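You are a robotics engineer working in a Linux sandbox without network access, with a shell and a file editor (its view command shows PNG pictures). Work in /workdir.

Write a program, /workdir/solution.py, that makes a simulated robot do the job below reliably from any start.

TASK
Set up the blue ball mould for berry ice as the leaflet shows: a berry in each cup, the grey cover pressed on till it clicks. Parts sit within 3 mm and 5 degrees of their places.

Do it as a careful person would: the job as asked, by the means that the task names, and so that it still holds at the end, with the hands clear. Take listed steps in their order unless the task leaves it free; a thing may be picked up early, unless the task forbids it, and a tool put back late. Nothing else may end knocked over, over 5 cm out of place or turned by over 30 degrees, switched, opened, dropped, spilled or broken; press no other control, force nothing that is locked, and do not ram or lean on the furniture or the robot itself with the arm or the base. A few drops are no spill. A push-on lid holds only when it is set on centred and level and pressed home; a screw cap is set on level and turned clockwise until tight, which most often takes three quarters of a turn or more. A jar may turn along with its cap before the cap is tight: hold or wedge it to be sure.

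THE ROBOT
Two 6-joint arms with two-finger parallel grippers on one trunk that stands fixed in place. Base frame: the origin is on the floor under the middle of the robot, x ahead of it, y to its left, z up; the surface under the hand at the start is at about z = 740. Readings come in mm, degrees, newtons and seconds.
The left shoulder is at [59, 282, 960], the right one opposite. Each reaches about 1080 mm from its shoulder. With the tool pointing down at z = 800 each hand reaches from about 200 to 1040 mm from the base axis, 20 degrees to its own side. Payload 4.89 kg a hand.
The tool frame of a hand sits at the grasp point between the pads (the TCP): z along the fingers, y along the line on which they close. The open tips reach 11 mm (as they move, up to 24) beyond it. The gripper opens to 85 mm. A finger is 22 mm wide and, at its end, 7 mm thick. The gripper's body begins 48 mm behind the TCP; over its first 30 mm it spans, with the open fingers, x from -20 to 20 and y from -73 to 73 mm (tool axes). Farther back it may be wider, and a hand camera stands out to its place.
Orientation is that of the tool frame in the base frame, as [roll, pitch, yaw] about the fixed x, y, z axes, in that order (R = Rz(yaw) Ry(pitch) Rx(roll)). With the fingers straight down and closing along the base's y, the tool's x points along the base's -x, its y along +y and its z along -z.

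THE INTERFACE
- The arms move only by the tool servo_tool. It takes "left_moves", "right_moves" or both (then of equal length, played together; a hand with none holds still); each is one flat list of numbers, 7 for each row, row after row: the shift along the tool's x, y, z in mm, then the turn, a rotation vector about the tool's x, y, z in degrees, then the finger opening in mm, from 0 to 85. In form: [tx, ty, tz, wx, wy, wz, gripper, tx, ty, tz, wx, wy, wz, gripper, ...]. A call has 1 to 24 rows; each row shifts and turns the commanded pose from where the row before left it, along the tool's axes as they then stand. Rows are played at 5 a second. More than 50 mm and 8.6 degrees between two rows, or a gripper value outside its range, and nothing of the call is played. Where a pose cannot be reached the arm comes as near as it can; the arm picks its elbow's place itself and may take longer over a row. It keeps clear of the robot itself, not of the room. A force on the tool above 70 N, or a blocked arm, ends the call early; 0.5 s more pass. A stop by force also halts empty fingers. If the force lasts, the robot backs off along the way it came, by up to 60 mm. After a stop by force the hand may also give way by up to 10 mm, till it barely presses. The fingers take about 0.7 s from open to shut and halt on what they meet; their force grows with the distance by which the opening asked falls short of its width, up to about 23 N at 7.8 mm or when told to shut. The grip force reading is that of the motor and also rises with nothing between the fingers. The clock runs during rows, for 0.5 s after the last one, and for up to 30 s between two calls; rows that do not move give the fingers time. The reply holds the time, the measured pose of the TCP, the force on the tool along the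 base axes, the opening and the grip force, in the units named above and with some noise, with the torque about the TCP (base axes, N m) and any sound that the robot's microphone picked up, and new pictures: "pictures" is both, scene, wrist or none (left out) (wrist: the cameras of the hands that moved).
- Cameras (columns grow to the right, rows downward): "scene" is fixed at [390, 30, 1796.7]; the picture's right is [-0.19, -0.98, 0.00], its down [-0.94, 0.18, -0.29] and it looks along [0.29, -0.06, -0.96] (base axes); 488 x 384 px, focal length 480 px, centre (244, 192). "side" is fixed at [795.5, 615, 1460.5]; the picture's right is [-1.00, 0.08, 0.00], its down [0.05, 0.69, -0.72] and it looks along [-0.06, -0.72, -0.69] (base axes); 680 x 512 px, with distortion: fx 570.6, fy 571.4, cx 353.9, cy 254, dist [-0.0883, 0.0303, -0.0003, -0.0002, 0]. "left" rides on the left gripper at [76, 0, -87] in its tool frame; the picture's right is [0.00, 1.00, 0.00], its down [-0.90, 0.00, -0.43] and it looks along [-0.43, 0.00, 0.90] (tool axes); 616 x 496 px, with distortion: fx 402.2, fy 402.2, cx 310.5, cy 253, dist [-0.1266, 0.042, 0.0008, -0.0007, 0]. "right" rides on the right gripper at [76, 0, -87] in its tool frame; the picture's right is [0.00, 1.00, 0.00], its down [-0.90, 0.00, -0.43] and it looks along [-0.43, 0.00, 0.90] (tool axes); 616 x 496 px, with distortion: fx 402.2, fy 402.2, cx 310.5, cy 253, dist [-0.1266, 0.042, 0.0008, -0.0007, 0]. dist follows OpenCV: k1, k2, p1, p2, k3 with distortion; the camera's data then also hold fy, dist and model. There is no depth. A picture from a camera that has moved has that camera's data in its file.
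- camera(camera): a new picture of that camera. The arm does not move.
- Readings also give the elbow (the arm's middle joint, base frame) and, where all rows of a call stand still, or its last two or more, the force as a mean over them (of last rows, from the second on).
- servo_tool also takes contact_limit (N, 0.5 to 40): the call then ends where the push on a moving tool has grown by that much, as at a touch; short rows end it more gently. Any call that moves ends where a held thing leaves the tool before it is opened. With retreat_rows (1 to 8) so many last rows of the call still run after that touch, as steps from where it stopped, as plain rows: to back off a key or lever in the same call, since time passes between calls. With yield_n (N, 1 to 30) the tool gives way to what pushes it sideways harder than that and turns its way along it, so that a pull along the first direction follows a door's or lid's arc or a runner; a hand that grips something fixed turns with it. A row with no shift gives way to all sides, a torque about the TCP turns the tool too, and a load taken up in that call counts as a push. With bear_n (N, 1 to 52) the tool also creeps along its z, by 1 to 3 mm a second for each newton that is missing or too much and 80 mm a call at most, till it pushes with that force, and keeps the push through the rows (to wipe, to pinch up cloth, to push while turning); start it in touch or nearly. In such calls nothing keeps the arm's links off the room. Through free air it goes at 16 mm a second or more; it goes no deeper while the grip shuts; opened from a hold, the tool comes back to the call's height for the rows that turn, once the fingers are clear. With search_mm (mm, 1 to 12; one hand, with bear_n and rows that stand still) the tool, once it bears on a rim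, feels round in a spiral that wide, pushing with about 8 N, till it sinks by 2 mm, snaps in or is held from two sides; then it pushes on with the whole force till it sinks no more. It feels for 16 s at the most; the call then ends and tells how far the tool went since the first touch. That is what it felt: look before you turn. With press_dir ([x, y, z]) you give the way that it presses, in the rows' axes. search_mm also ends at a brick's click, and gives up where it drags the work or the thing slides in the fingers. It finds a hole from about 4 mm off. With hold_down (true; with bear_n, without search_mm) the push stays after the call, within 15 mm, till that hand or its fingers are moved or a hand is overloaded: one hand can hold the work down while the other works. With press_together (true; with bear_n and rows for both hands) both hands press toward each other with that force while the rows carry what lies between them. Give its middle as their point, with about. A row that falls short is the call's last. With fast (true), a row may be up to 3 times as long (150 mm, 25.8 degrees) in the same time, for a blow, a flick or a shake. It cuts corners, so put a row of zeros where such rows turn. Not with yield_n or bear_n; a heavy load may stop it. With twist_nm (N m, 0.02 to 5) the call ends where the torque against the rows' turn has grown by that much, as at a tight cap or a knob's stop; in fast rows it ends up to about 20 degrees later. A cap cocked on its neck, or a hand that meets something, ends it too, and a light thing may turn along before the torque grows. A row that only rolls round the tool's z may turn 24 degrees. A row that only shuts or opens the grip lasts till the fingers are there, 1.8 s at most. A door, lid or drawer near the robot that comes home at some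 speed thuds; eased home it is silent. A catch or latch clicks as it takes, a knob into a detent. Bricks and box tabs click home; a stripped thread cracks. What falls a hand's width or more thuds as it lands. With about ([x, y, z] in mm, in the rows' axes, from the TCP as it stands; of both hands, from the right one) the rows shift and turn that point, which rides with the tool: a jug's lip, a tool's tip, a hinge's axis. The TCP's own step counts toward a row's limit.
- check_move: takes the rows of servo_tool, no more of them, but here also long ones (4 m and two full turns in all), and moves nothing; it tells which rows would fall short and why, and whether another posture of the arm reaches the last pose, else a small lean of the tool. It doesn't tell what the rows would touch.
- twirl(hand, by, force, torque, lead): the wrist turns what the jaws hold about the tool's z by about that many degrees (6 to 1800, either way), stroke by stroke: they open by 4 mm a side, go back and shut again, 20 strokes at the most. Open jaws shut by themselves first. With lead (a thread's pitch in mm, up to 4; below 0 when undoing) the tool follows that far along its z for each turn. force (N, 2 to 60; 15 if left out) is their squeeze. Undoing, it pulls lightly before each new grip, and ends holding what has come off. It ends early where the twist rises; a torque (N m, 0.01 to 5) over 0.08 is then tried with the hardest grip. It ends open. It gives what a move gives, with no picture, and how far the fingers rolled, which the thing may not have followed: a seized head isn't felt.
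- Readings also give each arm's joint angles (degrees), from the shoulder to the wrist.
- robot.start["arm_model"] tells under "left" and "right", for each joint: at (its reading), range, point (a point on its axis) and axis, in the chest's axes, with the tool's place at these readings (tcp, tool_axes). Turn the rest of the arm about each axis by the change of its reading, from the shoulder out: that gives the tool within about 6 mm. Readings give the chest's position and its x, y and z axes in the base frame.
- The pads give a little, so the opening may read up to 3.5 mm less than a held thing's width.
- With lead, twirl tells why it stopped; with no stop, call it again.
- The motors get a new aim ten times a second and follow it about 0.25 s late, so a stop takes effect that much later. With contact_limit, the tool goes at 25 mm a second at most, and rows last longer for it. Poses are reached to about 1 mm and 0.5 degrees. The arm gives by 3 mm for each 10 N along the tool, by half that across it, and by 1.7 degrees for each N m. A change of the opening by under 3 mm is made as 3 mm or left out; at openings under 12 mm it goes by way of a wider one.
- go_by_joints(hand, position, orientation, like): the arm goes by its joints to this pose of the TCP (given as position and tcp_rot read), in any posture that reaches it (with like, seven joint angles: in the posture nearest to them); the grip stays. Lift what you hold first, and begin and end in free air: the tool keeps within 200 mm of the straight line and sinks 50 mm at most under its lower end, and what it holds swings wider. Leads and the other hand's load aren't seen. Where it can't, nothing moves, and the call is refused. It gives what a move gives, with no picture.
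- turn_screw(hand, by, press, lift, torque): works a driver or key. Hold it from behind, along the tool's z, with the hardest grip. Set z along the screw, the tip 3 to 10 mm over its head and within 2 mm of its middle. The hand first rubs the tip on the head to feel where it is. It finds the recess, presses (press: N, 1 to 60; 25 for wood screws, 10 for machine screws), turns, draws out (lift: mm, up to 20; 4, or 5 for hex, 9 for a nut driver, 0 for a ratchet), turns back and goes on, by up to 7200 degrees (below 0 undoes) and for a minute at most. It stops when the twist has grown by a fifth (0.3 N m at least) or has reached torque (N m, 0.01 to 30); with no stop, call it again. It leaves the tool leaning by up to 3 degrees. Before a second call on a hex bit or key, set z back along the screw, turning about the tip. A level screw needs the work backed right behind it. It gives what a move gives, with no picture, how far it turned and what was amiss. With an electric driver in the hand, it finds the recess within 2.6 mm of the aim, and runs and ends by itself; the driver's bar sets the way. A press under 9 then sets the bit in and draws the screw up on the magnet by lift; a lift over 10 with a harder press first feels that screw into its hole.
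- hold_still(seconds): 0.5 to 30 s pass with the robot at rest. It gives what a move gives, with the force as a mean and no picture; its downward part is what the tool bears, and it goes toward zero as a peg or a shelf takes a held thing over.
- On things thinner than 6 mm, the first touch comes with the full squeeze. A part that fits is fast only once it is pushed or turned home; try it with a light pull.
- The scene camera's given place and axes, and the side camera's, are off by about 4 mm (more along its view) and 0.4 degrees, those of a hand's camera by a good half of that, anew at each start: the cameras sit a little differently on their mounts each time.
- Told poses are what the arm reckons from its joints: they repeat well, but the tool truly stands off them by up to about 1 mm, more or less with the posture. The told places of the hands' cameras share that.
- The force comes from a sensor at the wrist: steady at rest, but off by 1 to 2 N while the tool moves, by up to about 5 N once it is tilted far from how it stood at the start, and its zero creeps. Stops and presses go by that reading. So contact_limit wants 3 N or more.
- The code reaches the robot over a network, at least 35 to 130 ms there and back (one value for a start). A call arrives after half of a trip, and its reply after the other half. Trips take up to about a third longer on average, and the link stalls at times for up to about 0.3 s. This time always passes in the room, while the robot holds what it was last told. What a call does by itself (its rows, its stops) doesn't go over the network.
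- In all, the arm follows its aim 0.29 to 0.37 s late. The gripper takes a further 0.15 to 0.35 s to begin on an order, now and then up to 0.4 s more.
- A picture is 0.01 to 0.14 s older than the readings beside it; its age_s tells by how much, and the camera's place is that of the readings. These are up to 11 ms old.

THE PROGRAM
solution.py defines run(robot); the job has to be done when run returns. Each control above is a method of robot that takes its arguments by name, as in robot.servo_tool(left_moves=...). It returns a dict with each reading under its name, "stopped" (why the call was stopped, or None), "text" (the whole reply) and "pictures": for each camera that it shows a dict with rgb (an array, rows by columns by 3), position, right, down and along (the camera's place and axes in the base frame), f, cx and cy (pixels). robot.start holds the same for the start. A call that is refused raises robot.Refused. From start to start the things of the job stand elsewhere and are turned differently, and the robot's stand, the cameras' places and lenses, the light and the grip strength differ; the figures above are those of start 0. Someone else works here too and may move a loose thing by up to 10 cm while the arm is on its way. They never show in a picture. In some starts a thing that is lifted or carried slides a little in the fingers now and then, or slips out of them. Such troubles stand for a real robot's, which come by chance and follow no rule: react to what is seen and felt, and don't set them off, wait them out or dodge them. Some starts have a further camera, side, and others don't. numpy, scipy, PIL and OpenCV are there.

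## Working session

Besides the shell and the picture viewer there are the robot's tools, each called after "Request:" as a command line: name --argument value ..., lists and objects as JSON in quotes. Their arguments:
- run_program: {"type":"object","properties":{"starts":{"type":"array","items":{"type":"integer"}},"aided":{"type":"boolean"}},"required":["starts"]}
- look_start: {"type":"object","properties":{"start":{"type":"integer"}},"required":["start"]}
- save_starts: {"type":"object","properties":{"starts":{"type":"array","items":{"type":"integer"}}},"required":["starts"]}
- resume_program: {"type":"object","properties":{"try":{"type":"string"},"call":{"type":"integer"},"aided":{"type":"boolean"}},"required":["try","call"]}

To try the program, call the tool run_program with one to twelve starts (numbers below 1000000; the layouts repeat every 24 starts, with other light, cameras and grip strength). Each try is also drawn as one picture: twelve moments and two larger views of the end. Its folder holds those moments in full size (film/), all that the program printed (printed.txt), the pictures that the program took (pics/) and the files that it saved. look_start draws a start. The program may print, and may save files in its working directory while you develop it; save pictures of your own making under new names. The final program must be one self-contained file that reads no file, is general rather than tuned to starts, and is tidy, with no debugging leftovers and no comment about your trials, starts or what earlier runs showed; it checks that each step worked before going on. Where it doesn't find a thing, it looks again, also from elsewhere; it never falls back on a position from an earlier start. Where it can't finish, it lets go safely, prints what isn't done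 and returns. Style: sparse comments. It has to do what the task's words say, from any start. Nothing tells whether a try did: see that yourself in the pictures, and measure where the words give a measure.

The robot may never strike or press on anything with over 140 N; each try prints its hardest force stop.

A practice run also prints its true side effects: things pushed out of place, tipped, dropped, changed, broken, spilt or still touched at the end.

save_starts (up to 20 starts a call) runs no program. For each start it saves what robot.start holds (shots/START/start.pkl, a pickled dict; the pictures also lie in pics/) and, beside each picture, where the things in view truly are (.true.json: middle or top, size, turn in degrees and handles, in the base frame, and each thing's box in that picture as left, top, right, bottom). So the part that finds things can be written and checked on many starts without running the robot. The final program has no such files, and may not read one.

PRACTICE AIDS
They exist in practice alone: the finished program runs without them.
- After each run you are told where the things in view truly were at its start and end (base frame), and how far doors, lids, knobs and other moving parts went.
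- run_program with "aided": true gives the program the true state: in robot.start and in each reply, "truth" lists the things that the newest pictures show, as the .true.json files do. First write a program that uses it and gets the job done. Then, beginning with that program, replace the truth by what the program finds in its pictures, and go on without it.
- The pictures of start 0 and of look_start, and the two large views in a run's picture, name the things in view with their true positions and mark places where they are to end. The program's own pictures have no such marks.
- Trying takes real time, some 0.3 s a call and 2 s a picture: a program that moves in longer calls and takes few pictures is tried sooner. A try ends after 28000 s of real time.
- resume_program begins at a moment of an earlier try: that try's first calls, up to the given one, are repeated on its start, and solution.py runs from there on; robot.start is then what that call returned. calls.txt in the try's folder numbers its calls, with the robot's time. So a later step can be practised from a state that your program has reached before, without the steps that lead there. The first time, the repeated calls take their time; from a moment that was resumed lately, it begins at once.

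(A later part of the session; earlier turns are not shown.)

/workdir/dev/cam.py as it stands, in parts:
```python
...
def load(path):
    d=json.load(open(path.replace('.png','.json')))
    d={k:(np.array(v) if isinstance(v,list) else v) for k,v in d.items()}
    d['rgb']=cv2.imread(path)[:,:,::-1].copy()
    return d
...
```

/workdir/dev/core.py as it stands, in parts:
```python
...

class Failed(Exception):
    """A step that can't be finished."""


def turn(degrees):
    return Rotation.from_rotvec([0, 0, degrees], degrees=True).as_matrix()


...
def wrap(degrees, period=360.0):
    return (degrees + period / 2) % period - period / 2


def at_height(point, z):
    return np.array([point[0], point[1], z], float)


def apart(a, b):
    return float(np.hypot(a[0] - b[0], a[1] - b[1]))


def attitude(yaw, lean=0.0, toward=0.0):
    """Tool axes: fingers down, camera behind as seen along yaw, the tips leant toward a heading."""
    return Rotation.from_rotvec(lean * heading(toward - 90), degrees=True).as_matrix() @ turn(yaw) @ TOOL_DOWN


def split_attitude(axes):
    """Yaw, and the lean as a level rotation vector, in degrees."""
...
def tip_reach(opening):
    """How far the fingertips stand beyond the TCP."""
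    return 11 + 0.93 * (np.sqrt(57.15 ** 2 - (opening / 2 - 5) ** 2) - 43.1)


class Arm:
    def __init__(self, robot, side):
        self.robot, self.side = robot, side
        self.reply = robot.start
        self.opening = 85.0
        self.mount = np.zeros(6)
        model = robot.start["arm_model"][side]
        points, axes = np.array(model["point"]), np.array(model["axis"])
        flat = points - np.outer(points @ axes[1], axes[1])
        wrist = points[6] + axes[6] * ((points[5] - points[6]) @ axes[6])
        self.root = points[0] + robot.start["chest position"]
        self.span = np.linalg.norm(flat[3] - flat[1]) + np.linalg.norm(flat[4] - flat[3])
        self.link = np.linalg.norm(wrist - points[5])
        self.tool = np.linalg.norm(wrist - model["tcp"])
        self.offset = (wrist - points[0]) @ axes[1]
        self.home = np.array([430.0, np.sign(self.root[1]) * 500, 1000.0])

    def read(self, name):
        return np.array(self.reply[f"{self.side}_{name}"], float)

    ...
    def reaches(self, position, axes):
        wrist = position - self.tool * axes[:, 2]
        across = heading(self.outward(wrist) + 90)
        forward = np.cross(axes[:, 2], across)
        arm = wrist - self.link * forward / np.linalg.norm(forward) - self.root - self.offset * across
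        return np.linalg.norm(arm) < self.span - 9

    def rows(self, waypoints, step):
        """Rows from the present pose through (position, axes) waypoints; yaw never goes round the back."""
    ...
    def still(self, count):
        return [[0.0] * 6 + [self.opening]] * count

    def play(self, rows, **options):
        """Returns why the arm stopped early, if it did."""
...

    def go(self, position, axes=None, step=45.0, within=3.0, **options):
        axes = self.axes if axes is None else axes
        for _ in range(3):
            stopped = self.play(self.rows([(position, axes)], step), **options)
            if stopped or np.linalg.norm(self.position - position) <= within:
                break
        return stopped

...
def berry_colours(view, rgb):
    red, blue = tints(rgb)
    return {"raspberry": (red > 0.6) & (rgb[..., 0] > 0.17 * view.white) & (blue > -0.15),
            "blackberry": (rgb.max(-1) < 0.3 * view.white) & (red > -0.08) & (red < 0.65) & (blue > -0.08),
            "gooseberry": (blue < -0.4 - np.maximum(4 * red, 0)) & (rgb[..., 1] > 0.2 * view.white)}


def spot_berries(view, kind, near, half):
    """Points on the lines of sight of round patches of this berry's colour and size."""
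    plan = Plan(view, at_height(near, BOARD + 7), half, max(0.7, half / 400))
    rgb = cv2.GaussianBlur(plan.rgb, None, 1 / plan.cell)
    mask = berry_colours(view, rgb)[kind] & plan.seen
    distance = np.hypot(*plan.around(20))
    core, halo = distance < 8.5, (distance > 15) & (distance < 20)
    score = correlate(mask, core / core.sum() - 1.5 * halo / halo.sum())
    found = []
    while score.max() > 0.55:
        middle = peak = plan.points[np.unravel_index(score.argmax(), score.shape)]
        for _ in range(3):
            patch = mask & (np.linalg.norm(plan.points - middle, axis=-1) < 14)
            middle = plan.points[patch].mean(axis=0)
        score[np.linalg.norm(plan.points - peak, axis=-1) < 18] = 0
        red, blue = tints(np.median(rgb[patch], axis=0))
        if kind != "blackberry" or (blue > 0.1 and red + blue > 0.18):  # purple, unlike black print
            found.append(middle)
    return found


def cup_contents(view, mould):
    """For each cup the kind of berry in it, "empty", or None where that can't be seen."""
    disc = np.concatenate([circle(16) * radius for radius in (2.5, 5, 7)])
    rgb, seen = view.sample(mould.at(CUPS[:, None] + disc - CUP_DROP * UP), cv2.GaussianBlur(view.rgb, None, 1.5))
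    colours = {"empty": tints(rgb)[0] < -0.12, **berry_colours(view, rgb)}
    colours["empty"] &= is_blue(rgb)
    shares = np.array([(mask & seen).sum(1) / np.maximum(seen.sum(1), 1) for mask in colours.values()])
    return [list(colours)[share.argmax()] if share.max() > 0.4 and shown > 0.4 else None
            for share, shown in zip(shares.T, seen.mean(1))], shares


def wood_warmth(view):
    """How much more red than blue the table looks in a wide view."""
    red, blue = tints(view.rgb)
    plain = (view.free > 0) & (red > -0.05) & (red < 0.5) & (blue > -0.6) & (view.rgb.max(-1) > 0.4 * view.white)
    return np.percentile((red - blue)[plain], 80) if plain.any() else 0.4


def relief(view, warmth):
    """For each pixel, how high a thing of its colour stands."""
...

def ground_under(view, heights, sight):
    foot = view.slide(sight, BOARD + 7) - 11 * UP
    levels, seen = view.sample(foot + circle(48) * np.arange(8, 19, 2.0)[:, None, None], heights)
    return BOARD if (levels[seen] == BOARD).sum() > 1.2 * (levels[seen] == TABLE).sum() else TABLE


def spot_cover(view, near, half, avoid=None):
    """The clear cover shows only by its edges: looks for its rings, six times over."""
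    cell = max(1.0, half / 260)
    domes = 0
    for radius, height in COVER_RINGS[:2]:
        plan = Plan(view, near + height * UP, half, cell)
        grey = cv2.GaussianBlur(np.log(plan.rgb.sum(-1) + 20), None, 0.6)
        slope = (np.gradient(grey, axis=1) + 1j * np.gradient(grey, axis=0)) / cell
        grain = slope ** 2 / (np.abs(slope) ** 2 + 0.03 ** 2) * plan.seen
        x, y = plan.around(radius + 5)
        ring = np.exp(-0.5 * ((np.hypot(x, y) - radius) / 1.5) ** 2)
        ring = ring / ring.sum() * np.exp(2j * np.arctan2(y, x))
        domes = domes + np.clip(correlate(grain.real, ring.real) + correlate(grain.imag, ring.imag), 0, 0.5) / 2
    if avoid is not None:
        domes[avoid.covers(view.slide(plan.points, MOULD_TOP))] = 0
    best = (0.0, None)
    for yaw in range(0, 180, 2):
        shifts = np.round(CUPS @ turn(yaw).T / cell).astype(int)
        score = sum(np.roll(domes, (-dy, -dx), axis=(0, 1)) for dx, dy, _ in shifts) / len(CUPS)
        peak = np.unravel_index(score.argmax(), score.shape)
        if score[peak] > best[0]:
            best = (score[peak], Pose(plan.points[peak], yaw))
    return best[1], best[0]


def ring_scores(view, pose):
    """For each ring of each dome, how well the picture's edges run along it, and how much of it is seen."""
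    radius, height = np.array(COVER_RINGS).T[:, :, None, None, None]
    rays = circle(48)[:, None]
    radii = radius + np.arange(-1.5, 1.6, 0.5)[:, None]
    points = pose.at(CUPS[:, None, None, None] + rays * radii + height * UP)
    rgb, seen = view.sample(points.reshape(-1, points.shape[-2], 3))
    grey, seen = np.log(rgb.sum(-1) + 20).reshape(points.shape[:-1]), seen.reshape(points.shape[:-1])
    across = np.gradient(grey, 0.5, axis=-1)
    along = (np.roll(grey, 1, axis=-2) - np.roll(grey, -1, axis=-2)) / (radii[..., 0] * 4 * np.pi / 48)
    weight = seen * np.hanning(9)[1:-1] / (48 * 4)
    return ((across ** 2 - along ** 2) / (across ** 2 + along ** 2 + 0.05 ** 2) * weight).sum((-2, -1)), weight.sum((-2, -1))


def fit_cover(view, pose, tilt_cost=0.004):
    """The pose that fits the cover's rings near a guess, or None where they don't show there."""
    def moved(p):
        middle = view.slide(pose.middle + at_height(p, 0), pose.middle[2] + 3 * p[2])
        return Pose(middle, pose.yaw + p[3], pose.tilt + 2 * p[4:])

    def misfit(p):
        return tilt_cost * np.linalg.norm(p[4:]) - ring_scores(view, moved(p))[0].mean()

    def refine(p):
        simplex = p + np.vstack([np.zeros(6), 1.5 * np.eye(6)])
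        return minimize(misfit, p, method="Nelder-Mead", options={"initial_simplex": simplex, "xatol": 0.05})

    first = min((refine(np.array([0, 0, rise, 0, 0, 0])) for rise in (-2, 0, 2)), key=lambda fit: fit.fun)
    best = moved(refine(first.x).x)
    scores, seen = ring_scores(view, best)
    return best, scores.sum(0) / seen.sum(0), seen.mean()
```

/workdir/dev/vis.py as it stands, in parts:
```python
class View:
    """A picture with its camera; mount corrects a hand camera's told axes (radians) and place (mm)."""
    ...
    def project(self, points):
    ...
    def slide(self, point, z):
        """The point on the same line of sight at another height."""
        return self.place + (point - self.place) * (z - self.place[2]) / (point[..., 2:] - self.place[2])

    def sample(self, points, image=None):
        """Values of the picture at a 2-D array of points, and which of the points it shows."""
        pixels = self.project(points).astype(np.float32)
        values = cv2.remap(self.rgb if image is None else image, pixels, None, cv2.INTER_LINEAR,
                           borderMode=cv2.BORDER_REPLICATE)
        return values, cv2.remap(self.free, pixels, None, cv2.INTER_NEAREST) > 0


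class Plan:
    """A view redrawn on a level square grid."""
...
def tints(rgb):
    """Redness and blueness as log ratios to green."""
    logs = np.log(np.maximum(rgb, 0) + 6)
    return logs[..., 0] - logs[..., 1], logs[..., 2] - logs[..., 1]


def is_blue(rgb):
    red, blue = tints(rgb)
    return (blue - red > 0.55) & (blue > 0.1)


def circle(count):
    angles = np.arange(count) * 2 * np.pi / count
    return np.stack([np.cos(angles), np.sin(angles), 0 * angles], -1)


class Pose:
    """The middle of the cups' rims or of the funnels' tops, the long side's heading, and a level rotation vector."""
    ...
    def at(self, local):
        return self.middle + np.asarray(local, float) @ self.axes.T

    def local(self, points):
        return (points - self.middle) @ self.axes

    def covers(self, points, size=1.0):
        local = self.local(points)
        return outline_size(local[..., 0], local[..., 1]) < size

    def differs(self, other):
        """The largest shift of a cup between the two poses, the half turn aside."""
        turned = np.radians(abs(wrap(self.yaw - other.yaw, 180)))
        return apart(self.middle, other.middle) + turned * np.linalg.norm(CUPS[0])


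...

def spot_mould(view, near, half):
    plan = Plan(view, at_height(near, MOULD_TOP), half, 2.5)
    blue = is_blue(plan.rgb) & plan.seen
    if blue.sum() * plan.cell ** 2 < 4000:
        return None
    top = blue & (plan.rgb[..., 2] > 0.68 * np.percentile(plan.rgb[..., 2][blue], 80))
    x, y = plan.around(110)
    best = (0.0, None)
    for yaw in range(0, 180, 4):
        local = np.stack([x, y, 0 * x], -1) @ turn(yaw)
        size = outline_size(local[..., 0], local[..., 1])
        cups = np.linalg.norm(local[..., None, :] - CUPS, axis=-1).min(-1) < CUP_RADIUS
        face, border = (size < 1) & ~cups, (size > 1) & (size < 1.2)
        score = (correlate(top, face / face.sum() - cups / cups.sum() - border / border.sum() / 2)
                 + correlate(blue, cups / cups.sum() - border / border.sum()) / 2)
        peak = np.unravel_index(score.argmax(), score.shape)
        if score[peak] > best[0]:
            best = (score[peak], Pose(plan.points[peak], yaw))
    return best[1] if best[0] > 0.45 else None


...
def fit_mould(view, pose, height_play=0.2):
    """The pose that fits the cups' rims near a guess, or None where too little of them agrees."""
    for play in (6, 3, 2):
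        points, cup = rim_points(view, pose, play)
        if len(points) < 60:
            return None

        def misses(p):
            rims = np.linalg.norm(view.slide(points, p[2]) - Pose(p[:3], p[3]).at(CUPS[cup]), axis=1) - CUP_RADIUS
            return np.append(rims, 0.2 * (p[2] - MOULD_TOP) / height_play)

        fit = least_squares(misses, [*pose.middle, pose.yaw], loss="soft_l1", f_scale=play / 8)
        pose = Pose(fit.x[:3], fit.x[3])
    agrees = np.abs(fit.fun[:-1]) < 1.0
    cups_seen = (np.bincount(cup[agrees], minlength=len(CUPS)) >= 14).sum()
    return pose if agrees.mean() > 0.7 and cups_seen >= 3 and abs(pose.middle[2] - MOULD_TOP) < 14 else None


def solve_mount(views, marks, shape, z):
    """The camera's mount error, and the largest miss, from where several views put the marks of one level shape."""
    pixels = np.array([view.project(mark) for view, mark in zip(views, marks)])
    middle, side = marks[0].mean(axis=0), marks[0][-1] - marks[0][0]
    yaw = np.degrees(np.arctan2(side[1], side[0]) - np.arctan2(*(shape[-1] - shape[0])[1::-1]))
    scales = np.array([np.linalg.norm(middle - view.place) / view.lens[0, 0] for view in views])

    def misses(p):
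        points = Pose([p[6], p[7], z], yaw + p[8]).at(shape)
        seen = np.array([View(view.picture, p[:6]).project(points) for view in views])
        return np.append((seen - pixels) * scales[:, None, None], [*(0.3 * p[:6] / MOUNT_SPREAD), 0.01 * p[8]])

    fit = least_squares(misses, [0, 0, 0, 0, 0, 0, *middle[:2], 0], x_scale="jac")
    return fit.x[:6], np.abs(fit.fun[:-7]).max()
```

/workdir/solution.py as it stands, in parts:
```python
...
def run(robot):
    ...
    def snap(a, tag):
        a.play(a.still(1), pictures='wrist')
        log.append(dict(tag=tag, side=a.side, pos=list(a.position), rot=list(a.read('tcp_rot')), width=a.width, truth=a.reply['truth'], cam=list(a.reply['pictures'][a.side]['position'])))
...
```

View /workdir/v/b.png

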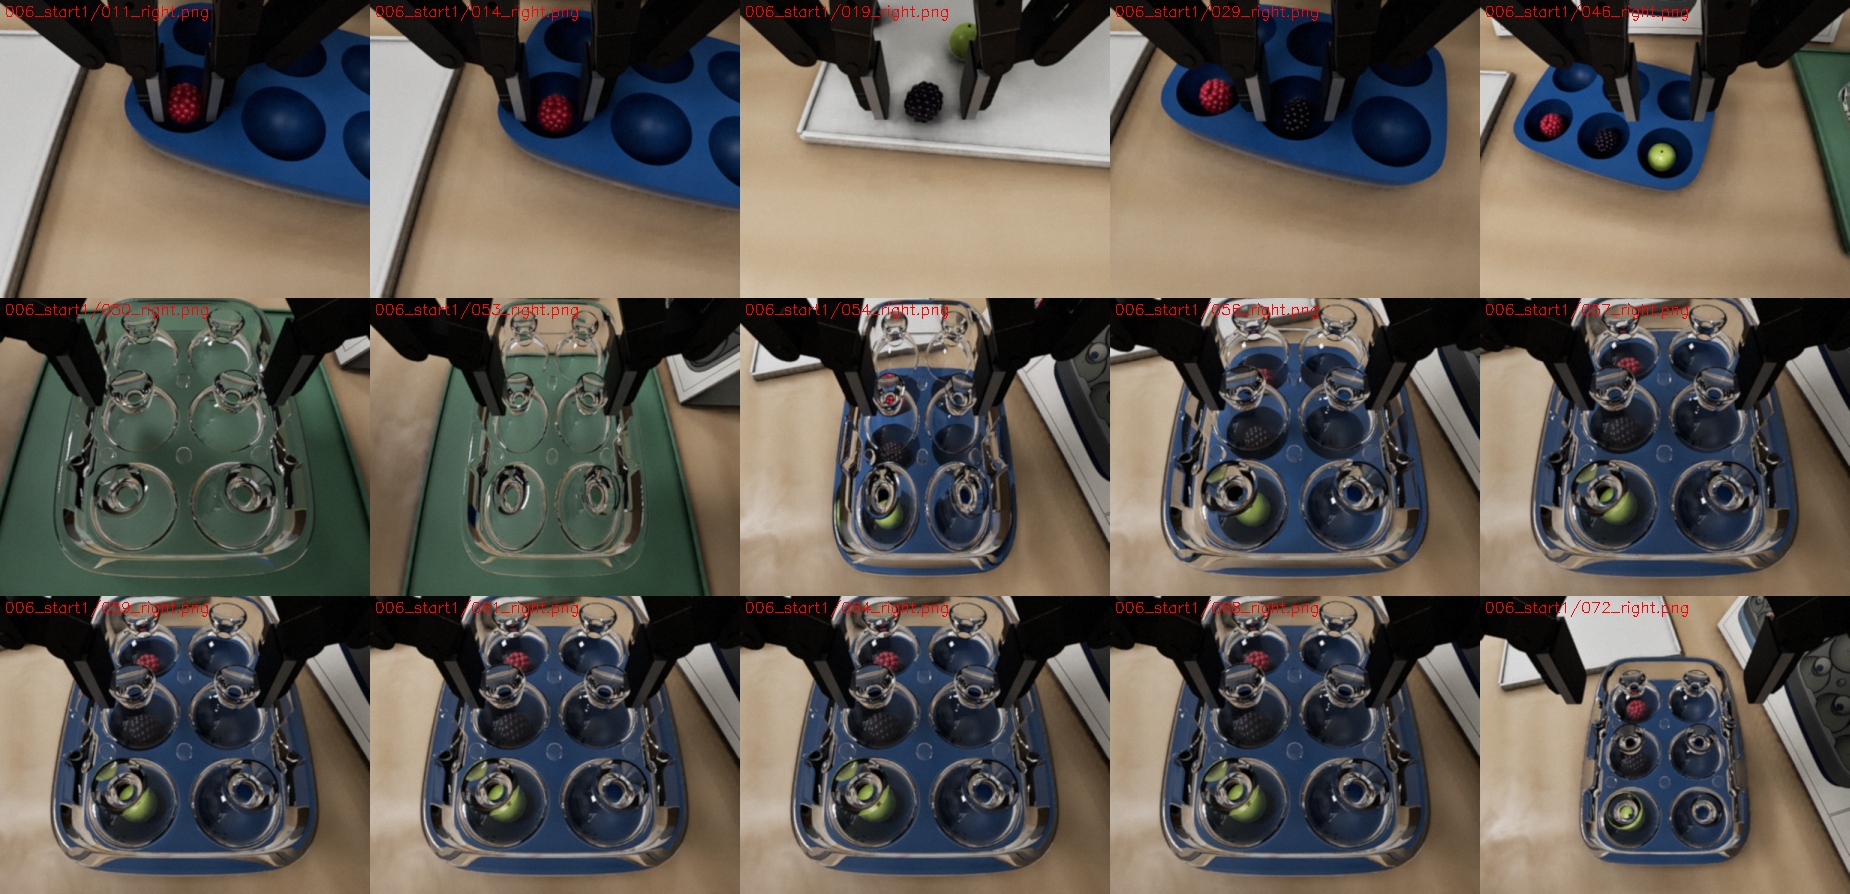

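```bash
cd /workdir && cat > dev/head.py <<'E'
"""Puts a berry into each cup of the ball mould, as its leaflet shows, and clicks the cover on."""
import itertools

import cv2
import numpy as np
from scipy.optimize import least_squares, minimize
from scipy.spatial.transform import Rotation

UP = np.array([0.0, 0.0, 1.0])
TOOL_DOWN = np.diag([-1.0, 1.0, -1.0])
MOUNT_SPREAD = np.array([0.004, 0.004, 0.004, 1.5, 1.5, 4.0])
WIDE_OPEN = 85.0
FAR, NEAR = 220.0, 80.0  # from the TCP to what the hand looks at
TOUCH = 4.0

TABLE = 740.0
BOARD = TABLE + 8
MOULD_TOP = TABLE + 25
WORK_AREA = (480.0, 1110.0)
MIDDLE = np.array([800.0, -150.0, BOARD])
BETWEEN_ARMS = np.array([740.0, 40.0, BOARD])
SWEEP = [np.array([x, y, BOARD]) for x in (820, 620, 980) for y in (-600, -350, -100, 150, 400)]

MOULD_HALF = (84.5, 59.0)
CUP_RADIUS = 22.0
CUP_DROP = 10.0  # of a berry's middle under the rim
CUPS = np.array([(x, y, 0.0) for y in (26.65, -26.65) for x in (-53.3, 0, 53.3)])

# The leaflet: the order of its steps, and what goes into each cup.
KINDS = ("raspberry", "blackberry", "gooseberry")
RECIPE = KINDS + KINDS[::-1]
BERRY_RADIUS = 11.0
BERRY_OPEN, BERRY_SHUT = 36.0, 12.0

COVER_RINGS = ((22.4, -32.5), (10.5, 0.0), (7.6, -12.0))  # radius and height of dome foot, funnel top, funnel neck
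COVER_HEIGHT = 39.0
COVER_SEATED = MOULD_TOP + 36.5
FUNNEL_SPAN = 75.0
COVER_GRIP = 69.0  # it is soft
PRESS_OPENING = 48.0
E
python3 - <<'E'
p='/workdir/dev/base.py'; s=open(p).read()
s=s[s.index('\n\nclass Failed'):]
s=s.replace("self.opening = 85.0","self.opening = WIDE_OPEN")
old=s[s.index('    def go(self'):]
new='''    def go(self, position, axes=None, via=(), within=3.0):
        axes = self.axes if axes is None else axes
        stopped = self.play(self.rows([*via, (position, axes)], 40))
        for _ in range(2):
            if not stopped and np.linalg.norm(self.position - position) > within:
                stopped = self.play(self.rows([(position, axes)], 40))
        return stopped

    def feel(self, position):
        """Goes gently until it touches something, and returns the way that is left."""
        self.play(self.rows([(position, self.axes)], 4), contact_limit=TOUCH)
        return np.linalg.norm(position - self.position)

    def back_off(self, distance):
        return self.go(self.position - distance * self.axes[:, 2], within=10)

    def set_opening(self, opening):
        self.opening = opening
        self.play(self.still(1))
        self.play(self.still(1))

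    def holds_berry(self):
        return self.opening == BERRY_SHUT and 15 < self.width < 30

    def park(self):
        if np.linalg.norm(self.position - self.home) > 10:
            self.back_off(np.clip(880 - self.position[2], 0, 100))
            self.go(self.home, attitude(0))

    def lean_for(self, point, yaw, toward, backs):
        """The least lean with which the fingers can point at a point from these distances."""
        for lean in range(0, 52, 3):
            axes = attitude(yaw, lean, toward)
            if all(self.reaches(point - back * axes[:, 2], axes) for back in backs):
                return lean
        return np.inf

    def look(self):
        self.play(self.still(1), pictures="wrist")
        return View(self.reply["pictures"][self.side], self.mount, (self.position, self.axes, self.width))

    def look_at(self, point, back, swing=0.0):
        outward = self.outward(point)
        lean = self.lean_for(point, outward + swing, outward, [back])
        if lean == np.inf:
            return None
        axes = attitude(outward + swing, lean, outward)
        if self.position[2] < 815:
            self.back_off(830 - self.position[2])
        if self.opening != BERRY_SHUT or not self.holds_berry():
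            self.opening = WIDE_OPEN
        self.go(point - back * axes[:, 2], axes, within=10)
        return self.look()
'''
s=s.replace(old,new).replace("if self.opening != BERRY_SHUT or not self.holds_berry():","if not self.holds_berry():"); open(p,'w').write(s)

p='/workdir/dev/vis.py'; s=open(p).read()
old=s[s.index('    agrees = np.abs(fit.fun[:-1]) < 1.0'):s.index('def solve_mount')]
new='''    agrees = np.abs(fit.fun[:-1]) < 1.0
    cups_seen = (np.bincount(cup[agrees], minlength=len(CUPS)) >= 14).sum()
    fits = agrees.mean() > 0.7 and cups_seen >= 2 and abs(pose.middle[2] - MOULD_TOP) < 14
    return pose if fits and outline_match(view, pose) > 0.8 else None


def outline_match(view, pose):
    """The blue share of the mould's face less that of the table round it."""
    plan = Plan(view, pose.middle, 150, 2.5)
    face = pose.covers(plan.points, 0.95) & (cup_distances(pose, plan.points).min(-1) > CUP_RADIUS + 2)
    body = pose.covers(plan.points, 1.05) | pose.covers(view.slide(plan.points, TABLE), 1.05)
    face, border = face & plan.seen, pose.covers(plan.points, 1.6) & ~body & plan.seen
    blue = is_blue(plan.rgb)
    return (blue & face).sum() / (face.sum() + 1) - (blue & border).sum() / (border.sum() + 1)


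def see_mould(view, guess, height_play=0.2):
    """The mould where it is thought to be, or else anywhere in the view, turned as nearly as can be like the guess."""
    pose = fit_mould(view, guess, height_play)
    if pose is None:
        rough = spot_mould(view, guess.middle, 280)
        pose = rough and fit_mould(view, rough, height_play)
    return pose and Pose(view.slide(pose.middle, MOULD_TOP), guess.yaw + wrap(pose.yaw - guess.yaw, 180))


'''
s=s.replace(old,new).replace("if len(points) < 60:","if len(points) < 40:")
s=s.replace('''def spot_mould(''','''def cup_distances(mould, points):
    return np.linalg.norm((mould.local(points)[..., None, :] - CUPS)[..., :2], axis=-1)


def spot_mould(''')
s=s.replace("cups = np.linalg.norm(local[..., None, :] - CUPS, axis=-1).min(-1) < CUP_RADIUS","cups = cup_distances(Pose((0, 0, 0), 0), local).min(-1) < CUP_RADIUS")
open(p,'w').write(s)

p='/workdir/dev/vis2.py'; s=open(p).read()
s=s.replace('''    colours = {"empty": tints(rgb)[0] < -0.12, **berry_colours(view, rgb)}
    colours["empty"] &= is_blue(rgb)
''','''    colours = {"empty": is_blue(rgb) & (tints(rgb)[0] < -0.1), **berry_colours(view, rgb)}
''').replace("zip(shares.T, seen.mean(1))], shares","zip(shares.T, seen.mean(1))]")
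s=s.replace("    return found\n","    return sorted(found, key=lambda point: apart(point, near))\n")
old=s[s.index('def ground_under'):]
new='''def ground_under(view, heights, sight):
    def share(level):
        foot = at_height(view.slide(sight, level + BERRY_RADIUS), level)
        levels, seen = view.sample(foot + circle(48) * np.arange(8, 19, 2.0)[:, None, None], heights)
        return (levels[seen] == level).sum() / max((levels[seen] <= MOULD_TOP).sum(), 1)

    return MOULD_TOP if share(MOULD_TOP) > 0.7 else BOARD if share(BOARD) > 0.55 else TABLE


def free_spot(view, near):
    """A clear level place near a point, on a board if there is one."""
    plan = Plan(view, near, 200, 2.0)
    levels, _ = view.sample(plan.points, relief(view, wood_warmth(view)))
    best = (np.inf, None)
    for level, cost in ((BOARD, 0), (TABLE, 200)):
        clear = np.pad((levels == level) & plan.seen, 1).astype(np.uint8)
        room = cv2.distanceTransform(clear, cv2.DIST_L2, 5)[1:-1, 1:-1] * plan.cell
        costs = np.where(room > 38, cost + np.linalg.norm(plan.points - near, axis=-1) - room, np.inf)
        if costs.min() < best[0]:
            best = (costs.min(), at_height(plan.points.reshape(-1, 3)[costs.argmin()], level))
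    return best[1]
'''
s=s.replace(old,new); open(p,'w').write(s)

p='/workdir/dev/vis3.py'; s=open(p).read()
s=s.replace("    return best[1], best[0]\n","    return best[1] if best[0] > 0.1 else None\n")
s=s.replace("def ring_scores(view, pose):","def ring_scores(view, pose, squash):")
s=s.replace("points = pose.at(CUPS[:, None, None, None] + rays * radii + height * UP)","points = pose.at((CUPS[:, None, None, None] + rays * radii + height * UP) * [1, squash, 1])")
s=s.replace("def fit_cover(view, pose, tilt_cost=0.004):","def fit_cover(view, pose, squash=1.0):")
s=s.replace("tilt_cost * np.linalg.norm(p[4:]) - ring_scores(view, moved(p))[0].mean()","0.004 * np.linalg.norm(p[4:]) - ring_scores(view, moved(p), squash)[0].mean()")
s=s.replace('''    scores, seen = ring_scores(view, best)
    return best, scores.sum(0) / seen.sum(0), seen.mean()
''','''    scores, seen = ring_scores(view, best, squash)
    return best if seen.mean() > 0.5 and (scores.sum(0) / seen.sum(0))[:2].min() > 0.3 else None
''')
open(p,'w').write(s)
E
cat > dev/job.py <<'E'


def finger_points(margin):
    """Points on the fingers' ends, open and on a berry, in the tool frame."""
    points = []
    for opening in (BERRY_OPEN, 2 * BERRY_RADIUS):
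        for x, side in itertools.product(np.linspace(-1, 1, 5) * (11 + margin), (1, -1)):
            points += [(x, side * (opening / 2 + out), tip_reach(opening) - back)
                       for out, back in ((1, 0), (4, 0), (7 + margin, 0), (1, 10), (11 + margin, 10))]
    return np.array(points)


def plan_grasp(arm, view, heights, berry, goal, shunned):
    """The pose whose fingers best keep off everything round the berry, and with whose lean the goal is reached."""
    heights = heights.copy()
    own = view.project(berry + 13.5 * circle(24) @ view.axes).astype(np.int32)
    cv2.fillConvexPoly(heights, own, berry[2] - BERRY_RADIUS)
    heights[view.free == 0] = berry[2] - BERRY_RADIUS
    fingers = np.array([finger_points(margin) for margin in (0, 2.5, 5)])
    outward, best = arm.outward(berry), (np.inf, None)
    for swing, slant in itertools.product(range(-90, 91, 10), (0, 0.5, 1)):
        yaw, toward = outward + swing, outward + slant * swing
        lean = max(arm.lean_for(berry, yaw, toward, (15, 70)),
                   arm.lean_for(goal, arm.outward(goal) + yaw - toward, arm.outward(goal), (15, 70)))
        if lean > 36:
            continue
        axes = attitude(yaw, lean, toward)
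        for shift, depth in itertools.product((0, -2.5, 2.5, -5, 5), (5, 3)):
            position = berry + shift * axes[:, 0] - (tip_reach(2 * BERRY_RADIUS) - depth) * axes[:, 2]
            points = position + fingers @ axes.T
            sunk = np.clip(view.sample(points, heights)[0] + 3 - points[..., 2], 0, 3).mean(axis=1)
            cost = (sunk @ (100, 20, 5) + abs(swing) / 90 + lean / 20 + lean * abs(swing - slant * swing) / 1000
                    + 0.03 * shift ** 2 + 0.4 * (5 - depth) + sum(3 * (abs(wrap(yaw - old, 180)) < 25) for old in shunned))
            if cost < best[0]:
                best = (cost, (position, axes, toward))
    return best[1]


def carried(position, axes, start, end):
    """The tool's pose that takes what it holds from one pose to another."""
    return end.at(start.local(position)), end.axes @ start.axes.T @ axes


def funnel_grip(pose, lean, opening, depth):
    """The tool's pose with its fingertips at the middle funnels, so deep under their tops."""
    axes = pose.axes @ attitude(0, lean)
    return pose.middle - (tip_reach(opening) - depth + 11 * np.tan(np.radians(lean))) * axes[:, 2], axes


class Job:
    def __init__(self, robot):
        self.robot = robot
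        self.left, self.right = Arm(robot, "left"), Arm(robot, "right")
        self.mould = None
        self.cover = None
        self.loose = {kind: [] for kind in KINDS}
        self.contents = [None] * len(CUPS)

    def survey(self):
        self.left.park()
        self.right.park()
        view = View(self.robot.camera(camera="scene")["pictures"]["scene"])
        self.loose = {kind: self.loose_berries(view, kind, MIDDLE, 600) for kind in KINDS}
        return view

    def look_at(self, arm, point, back, swing=0.0):
        (self.left if arm is self.right else self.right).park()
        return arm.look_at(point, back, swing)

    def leads(self, known, spot):
        """Where to look for a thing: where it last was, where the scene camera shows it, then all over the table."""
        yield from known
        yield from spot(self.survey())
        yield from SWEEP

    def find_mould(self):
        """Returns a view from over the mould's middle."""
        def spot(view):
            rough = spot_mould(view, MIDDLE, 600)
            return [rough.middle] if rough else []

        height_play = 0.2 if self.right.mount.any() else 20
        for lead in self.leads([self.mould.middle] if self.mould else [], spot):
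            for _ in range(3):
                view = self.look_at(self.right, lead, 160)
                pose = view and see_mould(view, self.mould or Pose(lead, 0), height_play)
                if not pose:
                    break
                self.mould = pose
                if apart(pose.middle, lead) < 30:
                    return view
                lead = pose.middle
        raise Failed("the mould wasn't found")

    def calibrate(self):
        """Learns how the right camera sits from how the mould seems to move as the hand turns."""
        for _ in range(3):
            views = [self.find_mould()]
            views += [self.look_at(self.right, self.mould.middle, 100, swing) for swing in (-70, 70, 0)]
            poses = [view and see_mould(view, self.mould, 20) for view in views]
            if all(poses):
                marks = [view.slide(fit_mould(view, pose, 20).at(CUPS), MOULD_TOP) for view, pose in zip(views, poses)]
                mount, miss = solve_mount(views, marks, CUPS, MOULD_TOP)
                if miss < 1.2:
                    self.right.mount = mount
                    return
        raise Failed("the views of the mould don't agree")

    def inspect(self):
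        view = self.find_mould()
        self.contents = cup_contents(view, self.mould)
        for swing in (60, -60):
            if None in self.contents:
                view = self.look_at(self.right, self.mould.middle, 130, swing)
                pose = view and see_mould(view, self.mould)
                if pose:
                    self.mould = pose
                    self.contents = [old or new for old, new in zip(self.contents, cup_contents(view, pose))]

    def cup_of(self, view, sight):
        distances = cup_distances(self.mould, view.slide(sight, MOULD_TOP - CUP_DROP))
        return distances.argmin() if distances.min() < 15 else None

    def loose_berries(self, view, kind, near, half):
        """Leaves out the berries that are in their own cups."""
        sights = spot_berries(view, kind, near, half)
        cups = [self.cup_of(view, sight) if self.mould else None for sight in sights]
        return [sight for sight, cup in zip(sights, cups) if cup is None or RECIPE[cup] != kind]

    def arm_for(self, point):
        left, right = (arm.lean_for(point, arm.outward(point), arm.outward(point), (15, 70))
                       for arm in (self.left, self.right))
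        return self.right if right <= max(left, 12) else self.left

    def find_berry(self, kind):
        for lead in self.leads(self.loose[kind], lambda view: self.loose[kind]):
            view = self.look_at(self.arm_for(lead), lead, FAR)
            sights = self.loose_berries(view, kind, lead, 280) if view else []
            self.loose[kind] = [point for point in self.loose[kind] if point is not lead]
            if sights:
                return sights[0], wood_warmth(view)
        raise Failed(f"no loose {kind} was found")

    def pick(self, arm, kind, point, warmth, goal, shunned):
        """Returns the heading of the hand's lean if it has lifted the berry."""
        for _ in range(3):
            view = self.look_at(arm, point, NEAR)
            sights = self.loose_berries(view, kind, point, 130) if view else []
            if not sights:
                return None
            moved, point = apart(sights[0], point), sights[0]
            if moved < 25:
                break
        heights = relief(view, warmth)
        ground = ground_under(view, heights, point)
        berry, opening = view.slide(point, ground + BERRY_RADIUS), BERRY_OPEN
        grasp = plan_grasp(arm, view, heights, berry, goal, shunned)
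        if grasp is None:
            raise Failed(f"a {kind} lies out of reach")
        position, axes, toward = grasp
        if ground == MOULD_TOP:
            self.find_mould()
            cup = self.cup_of(view, point)
            if cup is not None and RECIPE[cup] == kind:
                return None
            if cup is not None:
                position, opening = position + view.slide(point, MOULD_TOP - CUP_DROP) - berry, 26.0
        shunned.append(split_attitude(axes)[0])
        arm.opening = opening
        arm.go(position - 35 * axes[:, 2], axes, via=[(position - 60 * axes[:, 2], axes)], within=1.0)
        short = arm.feel(position)
        if short < 12:
            if short > 2:
                arm.back_off(1.5)
            arm.set_opening(BERRY_SHUT)
        arm.go(at_height(arm.position - 25 * axes[:, 2], MOULD_TOP + 45), within=10)
        return toward if arm.holds_berry() else None

    def carry(self, arm, point, axes):
        """Takes the held berry to over a point, low, so that a fall does little."""
        position = at_height(point, MOULD_TOP + 28) - (tip_reach(arm.width) - 5) * axes[:, 2]
        arm.go(position, axes, within=1.0)
        return arm.holds_berry()

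    def set_down(self, arm, point):
        arm.feel(point - (tip_reach(arm.width) - 5) * arm.axes[:, 2])
        arm.set_opening(max(arm.width + 6, 26))
        arm.go(arm.position + 30 * UP - 15 * arm.axes[:, 2], within=10)

    def fetch(self, kind, cup):
        """Gets a berry into the right hand, by way of the left if it lies too far off."""
        shunned = []
        for _ in range(10):
            point, warmth = self.find_berry(kind)
            arm, goal = self.arm_for(point), self.mould.at(CUPS[cup])
            if arm is self.left:
                goal = free_spot(self.look_at(arm, BETWEEN_ARMS, FAR), BETWEEN_ARMS)
                if goal is None:
                    raise Failed(f"there is no room to pass a {kind} on")
            toward = self.pick(arm, kind, point, warmth, goal, shunned)
            if toward is not None:
                axes = turn(arm.outward(goal) - toward) @ arm.axes
                if arm is self.right:
                    return axes
                shunned = []
                if self.carry(arm, goal, axes):
                    self.set_down(arm, goal + (BERRY_RADIUS - 3) * UP)
                point = arm.position + 50 * arm.axes[:, 2]
            self.loose[kind].insert(0, at_height(point, BOARD))
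        raise Failed(f"a {kind} couldn't be picked up")

    def put_in_cup(self, cup, axes):
        arm = self.right
        for _ in range(4):
            before = self.mould
            if not self.carry(arm, before.at(CUPS[cup]), axes):
                break
            self.mould = see_mould(arm.look(), before)
            if self.mould is None:
                self.mould = before
                self.find_mould()
            elif self.mould.differs(before) < 6 and self.carry(arm, self.mould.at(CUPS[cup]), axes):
                self.set_down(arm, self.mould.at(CUPS[cup]) + (3 + 11 * np.linalg.norm(axes[:2, 2])) * UP)
                return
        if arm.holds_berry():
            raise Failed("the mould doesn't stay in place")
        self.loose[RECIPE[cup]].insert(0, at_height(arm.position, BOARD))

    def fill(self):
        for _ in range(20):
            self.inspect()
            if tuple(self.contents) == RECIPE:
                return
            empty = [cup for kind in KINDS for cup, found in enumerate(self.contents)
                     if RECIPE[cup] == kind and found == "empty"]
            strays = [cup for cup, found in enumerate(self.contents) if found in KINDS and found != RECIPE[cup]]
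            for cup in strays:
                self.loose[self.contents[cup]].insert(0, self.mould.at(CUPS[cup]))
            wanted = [cup for cup in empty if RECIPE[cup] in [self.contents[stray] for stray in strays]] or empty
            if not wanted:
                break
            self.put_in_cup(wanted[0], self.fetch(RECIPE[wanted[0]], wanted[0]))
        raise Failed("the cups don't hold what the leaflet shows")

    def see_cover(self, view, near):
        for z, avoid in ((BOARD + COVER_HEIGHT - 3, self.mould), (COVER_SEATED, None)):
            rough = spot_cover(view, at_height(near, z), 220, avoid)
            pose = rough and fit_cover(view, rough)
            if pose:
                return pose
        return None

    def find_cover(self):
        def spot(view):
            rough = spot_cover(view, at_height(MIDDLE, BOARD + COVER_HEIGHT), 600, self.mould)
            return ([rough.middle] if rough else []) + [self.mould.middle]

        for lead in self.leads([self.cover.middle] if self.cover else [], spot):
            for back in (170, 100, 100):
                view = self.look_at(self.right, at_height(lead, COVER_SEATED), back)
                pose = view and self.see_cover(view, lead)
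                if not pose:
                    break
                self.cover = pose
                if back == 100 and apart(pose.middle, lead) < 20:
                    return
                lead = pose.middle
        raise Failed("the cover wasn't found")

    def facing(self, pose, z):
        """The pose at a height, or its half turn, whichever has the camera on the robot's side."""
        outward = self.right.outward(pose.middle)
        return Pose(at_height(pose.middle, z), outward + wrap(pose.yaw - outward, 180), pose.tilt)

    def cover_lean(self, poses, opening):
        for lean in range(0, 31, 3):
            grips = [funnel_grip(pose, lean, opening, 0) for pose in poses]
            if all(self.right.reaches(position + 30 * UP, axes) for position, axes in grips):
                return lean
        raise Failed("the cover or the mould is out of reach")

    def put_cover_on(self):
        arm = self.right
        cover, seat = self.facing(self.cover, self.cover.middle[2]), self.facing(self.mould, COVER_SEATED)
        lean = self.cover_lean((cover, seat), FUNNEL_SPAN)
        position, axes = funnel_grip(cover, lean, FUNNEL_SPAN, 9)
        arm.go(position - 35 * axes[:, 2], axes, via=[(position - 70 * axes[:, 2], axes)], within=1.0)
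        seen = fit_cover(arm.look(), cover)
        if not seen or seen.differs(cover) > 5:
            return
        cover = seen if np.linalg.norm(seen.tilt) > 3 else Pose(seen.middle, seen.yaw)
        position, axes = funnel_grip(cover, lean, FUNNEL_SPAN, 9)
        arm.go(position - 20 * axes[:, 2], axes, within=0.6)
        if arm.feel(position) < 3:
            arm.set_opening(COVER_GRIP)
            self.carry_cover(cover, seat)
            arm.set_opening(WIDE_OPEN)
        arm.back_off(50)

    def carry_cover(self, cover, seat):
        arm = self.right
        grip = (arm.position, arm.axes)
        over = Pose(seat.middle + 22 * UP, seat.yaw)
        lifted = Pose(at_height(cover.middle, over.middle[2]), cover.yaw)
        halfway = (lifted.middle + over.middle) / 2
        halfway = Pose([min(halfway[0], 800), *halfway[1:]], (lifted.yaw + over.yaw) / 2)
        stopped = arm.go(*carried(*grip, cover, over), via=[carried(*grip, cover, pose) for pose in (lifted, halfway)])
        self.cover = Pose(arm.position, cover.yaw)
        if stopped:
            return
        view = arm.look()
        held = fit_cover(view, over, min(arm.width / FUNNEL_SPAN, 1))
        if not held:
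            return
        position, axes = carried(arm.position, arm.axes, held, seat)
        arm.go(position + 10 * UP, axes, within=0.5)
        arm.feel(position - 2 * UP)

    def cover_is_seated(self):
        return (self.cover.differs(self.mould) < 4 and np.linalg.norm(self.cover.tilt) < 3
                and abs(self.cover.middle[2] - COVER_SEATED) < 5)

    def press_cover(self):
        """Presses on the two middle funnels, harder by steps, and tells whether the cover clicked."""
        arm = self.right
        seat = self.facing(Pose(self.cover.middle, self.cover.yaw), COVER_SEATED)
        position, axes = funnel_grip(seat, self.cover_lean([seat], PRESS_OPENING), PRESS_OPENING, 0)
        arm.opening = PRESS_OPENING
        arm.go(position + 12 * UP, axes, via=[(position + 45 * UP, axes)], within=0.6)
        arm.feel(position - 5 * UP)
        clicked = False
        while not clicked and arm.read("ft_force")[2] < 55 and arm.position[2] > position[2] - 9:
            stopped = arm.play([[*(arm.axes.T @ (-2.5 * UP)), 0, 0, 0, arm.opening]])
            clicked = "snap" in str(arm.reply.get("heard"))
            if stopped:
                break
        arm.go(position + 50 * UP, within=10)
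        return clicked

    def close(self):
        for _ in range(10):
            self.find_cover()
            if not self.cover_is_seated():
                self.put_cover_on()
            elif self.press_cover():
                return
        raise Failed("the cover hasn't clicked on")

    def let_go(self):
        for arm in (self.left, self.right):
            if arm.holds_berry() or arm.opening == COVER_GRIP:
                arm.feel(at_height(arm.position, TABLE + 26))
                arm.set_opening(min(arm.width + 12, WIDE_OPEN))
            arm.park()


def run(robot):
    job = Job(robot)
    undone = ["the berries", "the cover"]
    try:
        job.calibrate()
        job.fill()
        undone.pop(0)
        job.close()
        print("Done: a berry is in each cup and the cover has clicked on.")
    except (Failed, robot.Refused) as error:
        print(f"Not done: {' and '.join(undone)}, because {error}.")
    job.let_go()
E
cat > dev/debug.py <<'E'


import functools, time as _time, traceback
np.set_printoptions(precision=1, suppress=True, linewidth=200)
_LOG = []
_T = {}
_N = [0, 0.0]
def _fmt(v):
    if isinstance(v, Pose): return f"P({np.round(v.middle,1)},{v.yaw:.1f},{np.round(v.tilt,1)})"
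    if isinstance(v, View): return f"V{v.n}"
    if isinstance(v, Arm): return v.side
    if isinstance(v, np.ndarray):
        if v.shape == (3, 3):
            y, l = split_attitude(v); return f"A({y:.0f},{np.linalg.norm(l):.0f})"
        return str(np.round(v, 1)) if v.size < 10 else '#'
    if isinstance(v, (list, tuple)): return '[' + ','.join(_fmt(x) for x in v) + ']'
    if isinstance(v, (float, np.floating)): return f"{v:.2f}"
    if isinstance(v, Job): return ''
    return str(v)
def _log(s): _LOG.append(f"{_N[0]:3d} {_N[1]:6.1f} {s}")
def _wrap(owner, name, args=True):
    f = owner[name] if isinstance(owner, dict) else getattr(owner, name)
    @functools.wraps(f)
    def g(*a, **k):
        r = f(*a, **k)
        _log(f"{name}({','.join(_fmt(x) for x in a) if args else ''}) -> {_fmt(r)}")
        return r
    if isinstance(owner, dict): owner[name] = g
    else: setattr(owner, name, g)
_vi = View.__init__
def _vinit(self, *a, **k): _vi(self, *a, **k); self.n = _N[0]
View.__init__ = _vinit
for _n in ('see_mould', 'cup_contents', 'ground_under', 'free_spot', 'plan_grasp', 'fit_cover', 'spot_cover', 'spot_mould'): _wrap(globals(), _n)
_wrap(globals(), 'solve_mount', False)
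for _n in ('loose_berries', 'pick', 'press_cover', 'cover_is_seated'): _wrap(Job, _n)
_wrap(Arm, 'feel')
class _Robot:
    def __init__(self, r):
        self.r, self.start, self.Refused = r, r.start, r.Refused
        self.note(r.start)
    def note(self, reply):
        _N[1] = reply.get('t', 0)
        for t in reply.get('truth') or []:
            old = _T.setdefault(t['name'], [])
            if not any(np.linalg.norm(np.subtract(t['centre'], o)) < 2.5 for o in old):
                old.append(t['centre']); _log(f"  TRUTH {t['name']} {t['centre']} yaw {t['yaw']} tilt {t['tilt']}")
    def camera(self, **k):
        r = self.r.camera(**k); _N[0] += 1; self.note(r); return r
    def servo_tool(self, **k):
        r = self.r.servo_tool(**k); _N[0] += 1; self.note(r)
        s = 'left' if 'left_moves' in k else 'right'
        m = k[s + '_moves']
        _log(f"    . {s[0]} n{len(m)//7} g{m[-1]:.0f} {np.array(r[s+'_position'])} w{r[s+'_grip_width']:.1f} gf{r[s+'_gripper_force']:.0f} F{np.array(r[s+'_ft_force'])}"
             + (' pic' if r.get('pictures') else '') + (f" HEARD {r['heard']}" if r.get('heard') else '') + (f" STOP {r['stopped'][:110]}" if r['stopped'] else ''))
        return r
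_run = run
def run(robot):
    try:
        _run(_Robot(robot))
    except Exception:
        print(traceback.format_exc()[-900:])
    finally:
        open('log.txt', 'w').write('\n'.join(_LOG) + '\n')
        print('calls', _N[0], 't', _N[1], 'events', [l.split()[0] + ':' + l[l.index('STOP' if 'STOP' in l else 'HEARD'):][:70] for l in _LOG if 'HEARD' in l or ('STOP' in l and 'changed by as much' not in l)][:8])
E
cat > dev/mk.sh <<'E'
cd /workdir/dev
cat head.py base.py vis.py vis2.py vis3.py job.py > core.py
if [ "$1" = final ]; then cp core.py ../solution.py; elif [ "$1" = dbg ]; then cat core.py $2 debug.py > ../solution.py; fi
E
sh dev/mk.sh dbg; python3 -c "import solution"; cat > dev/t11.py <<'E'
from t3 import *
import glob
def pv(f,width,mount=np.zeros(6)):
    p=load(f); M=np.array([p['right'],p['down'],p['along']]).T@np.linalg.inv(np.array([[0,1,0],[-.903,0,-.43],[-.43,0,.903]]).T)
    u,_,v=np.linalg.svd(M); M=u@v
    return View(p,mount,(p['position']-M@[76,0,-87],M,width))
if __name__=='__main__':
  g=None
  for n,w in ((46,28),(47,28),(11,21),(29,22),(38,22),(42,22),(54,53),(56,75),(57,75),(72,85)):
    v=pv(f'runs/006_start1/pics/{n:03d}_right.png',w)
    if g is None: g=spot_mould(v,v.place,300); g=see_mould(v,g,20)
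    m=see_mould(v,g,20); r=spot_mould(v,g.middle,200)
    print(n,m and (m.middle-g.middle,round(m.yaw-g.yaw,1)),r and (r.middle-g.middle,round(r.yaw-g.yaw)),round(outline_match(v,g),2),[str(c)[:4] for c in cup_contents(v,g)])
E
python3 dev/t11.py
```

```text
46 (array([ 0., -0.,  0.]), np.float64(-0.0)) (array([0., 0., 0.]), -1) 1.0 ['goos', 'blac', 'rasp', 'empt', 'None', 'None']
47 None None 0.0 ['None', 'None', 'None', 'None', 'None', 'None']
11 (array([-0.  ,  2.29,  0.  ]), np.float64(0.3)) (array([0. , 2.5, 0. ]), -1) 0.99 ['None', 'empt', 'rasp', 'None', 'None', 'None']
29 (array([-0.59,  0.39,  0.  ]), np.float64(0.3)) (array([0., 0., 0.]), -1) 0.98 ['empt', 'blac', 'rasp', 'None', 'None', 'None']
38 (array([-0.28, -0.98,  0.  ]), np.float64(0.2)) (array([ 0. , -2.5,  0. ]), -1) 0.9 ['empt', 'blac', 'rasp', 'None', 'None', 'None']
42 (array([-1.47, -1.22,  0.  ]), np.float64(0.3)) None 0.97 ['goos', 'blac', 'rasp', 'None', 'None', 'None']
54 None None 0.41 ['goos', 'blac', 'None', 'None', 'None', 'None']
56 None None 0.42 ['goos', 'blac', 'None', 'None', 'blac', 'None']
57 None None 0.37 ['goos', 'blac', 'None', 'None', 'None', 'None']
72 None None 0.42 ['None', 'blac', 'rasp', 'None', 'None', 'None']
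```

Request:
run_program --starts '[1]' --aided true

```text
start 1: the program ran to its end; ended at 330 s after 200 calls; force stops 0; side effects: none; picture: runs/009_start1/film.png
truly, at the start (base frame, mm): blue ball mould middle [852.0, -236.0, 753.0], turned -107.0 degrees; frozen raspberry middle [742.0, -66.0, 759.0], turned -76.0 degrees; frozen raspberry middle [915.0, 84.0, 759.0], turned -47.0 degrees; frozen blackberry middle [818.0, 116.0, 758.0], turned -71.0 degrees; frozen blackberry middle [733.0, 74.0, 758.0], turned -120.0 degrees; frozen gooseberry middle [902.0, 32.0, 760.0], turned 34.0 degrees; frozen gooseberry middle [780.0, 47.0, 760.0], turned -99.0 degrees; grey dome cover middle [839.0, -545.0, 767.0], turned -91.0 degrees; white berry board middle [815.0, 18.0, 745.0], turned -95.0 degrees
truly, at the end (base frame, mm): blue ball mould middle [852.0, -234.0, 753.0], turned -106.0 degrees; frozen raspberry middle [810.0, -269.0, 755.0], turned -100.0 degrees; frozen raspberry middle [893.0, -189.0, 755.0], turned -66.0 degrees; frozen blackberry middle [876.0, -248.0, 753.0], turned -79.0 degrees; frozen blackberry middle [829.0, -224.0, 753.0], turned -131.0 degrees; frozen gooseberry middle [861.0, -292.0, 756.0], turned 11.0 degrees; frozen gooseberry middle [841.0, -175.0, 756.0], turned -113.0 degrees; grey dome cover middle [852.0, -234.0, 780.0], turned 74.0 degrees
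Done: a berry is in each cup and the cover has clicked on.
calls 200 t 329.9 events ['197:HEARD snap', '198:STOP stopped in row 2 (right hand): the held thing left the tool; the ']
```

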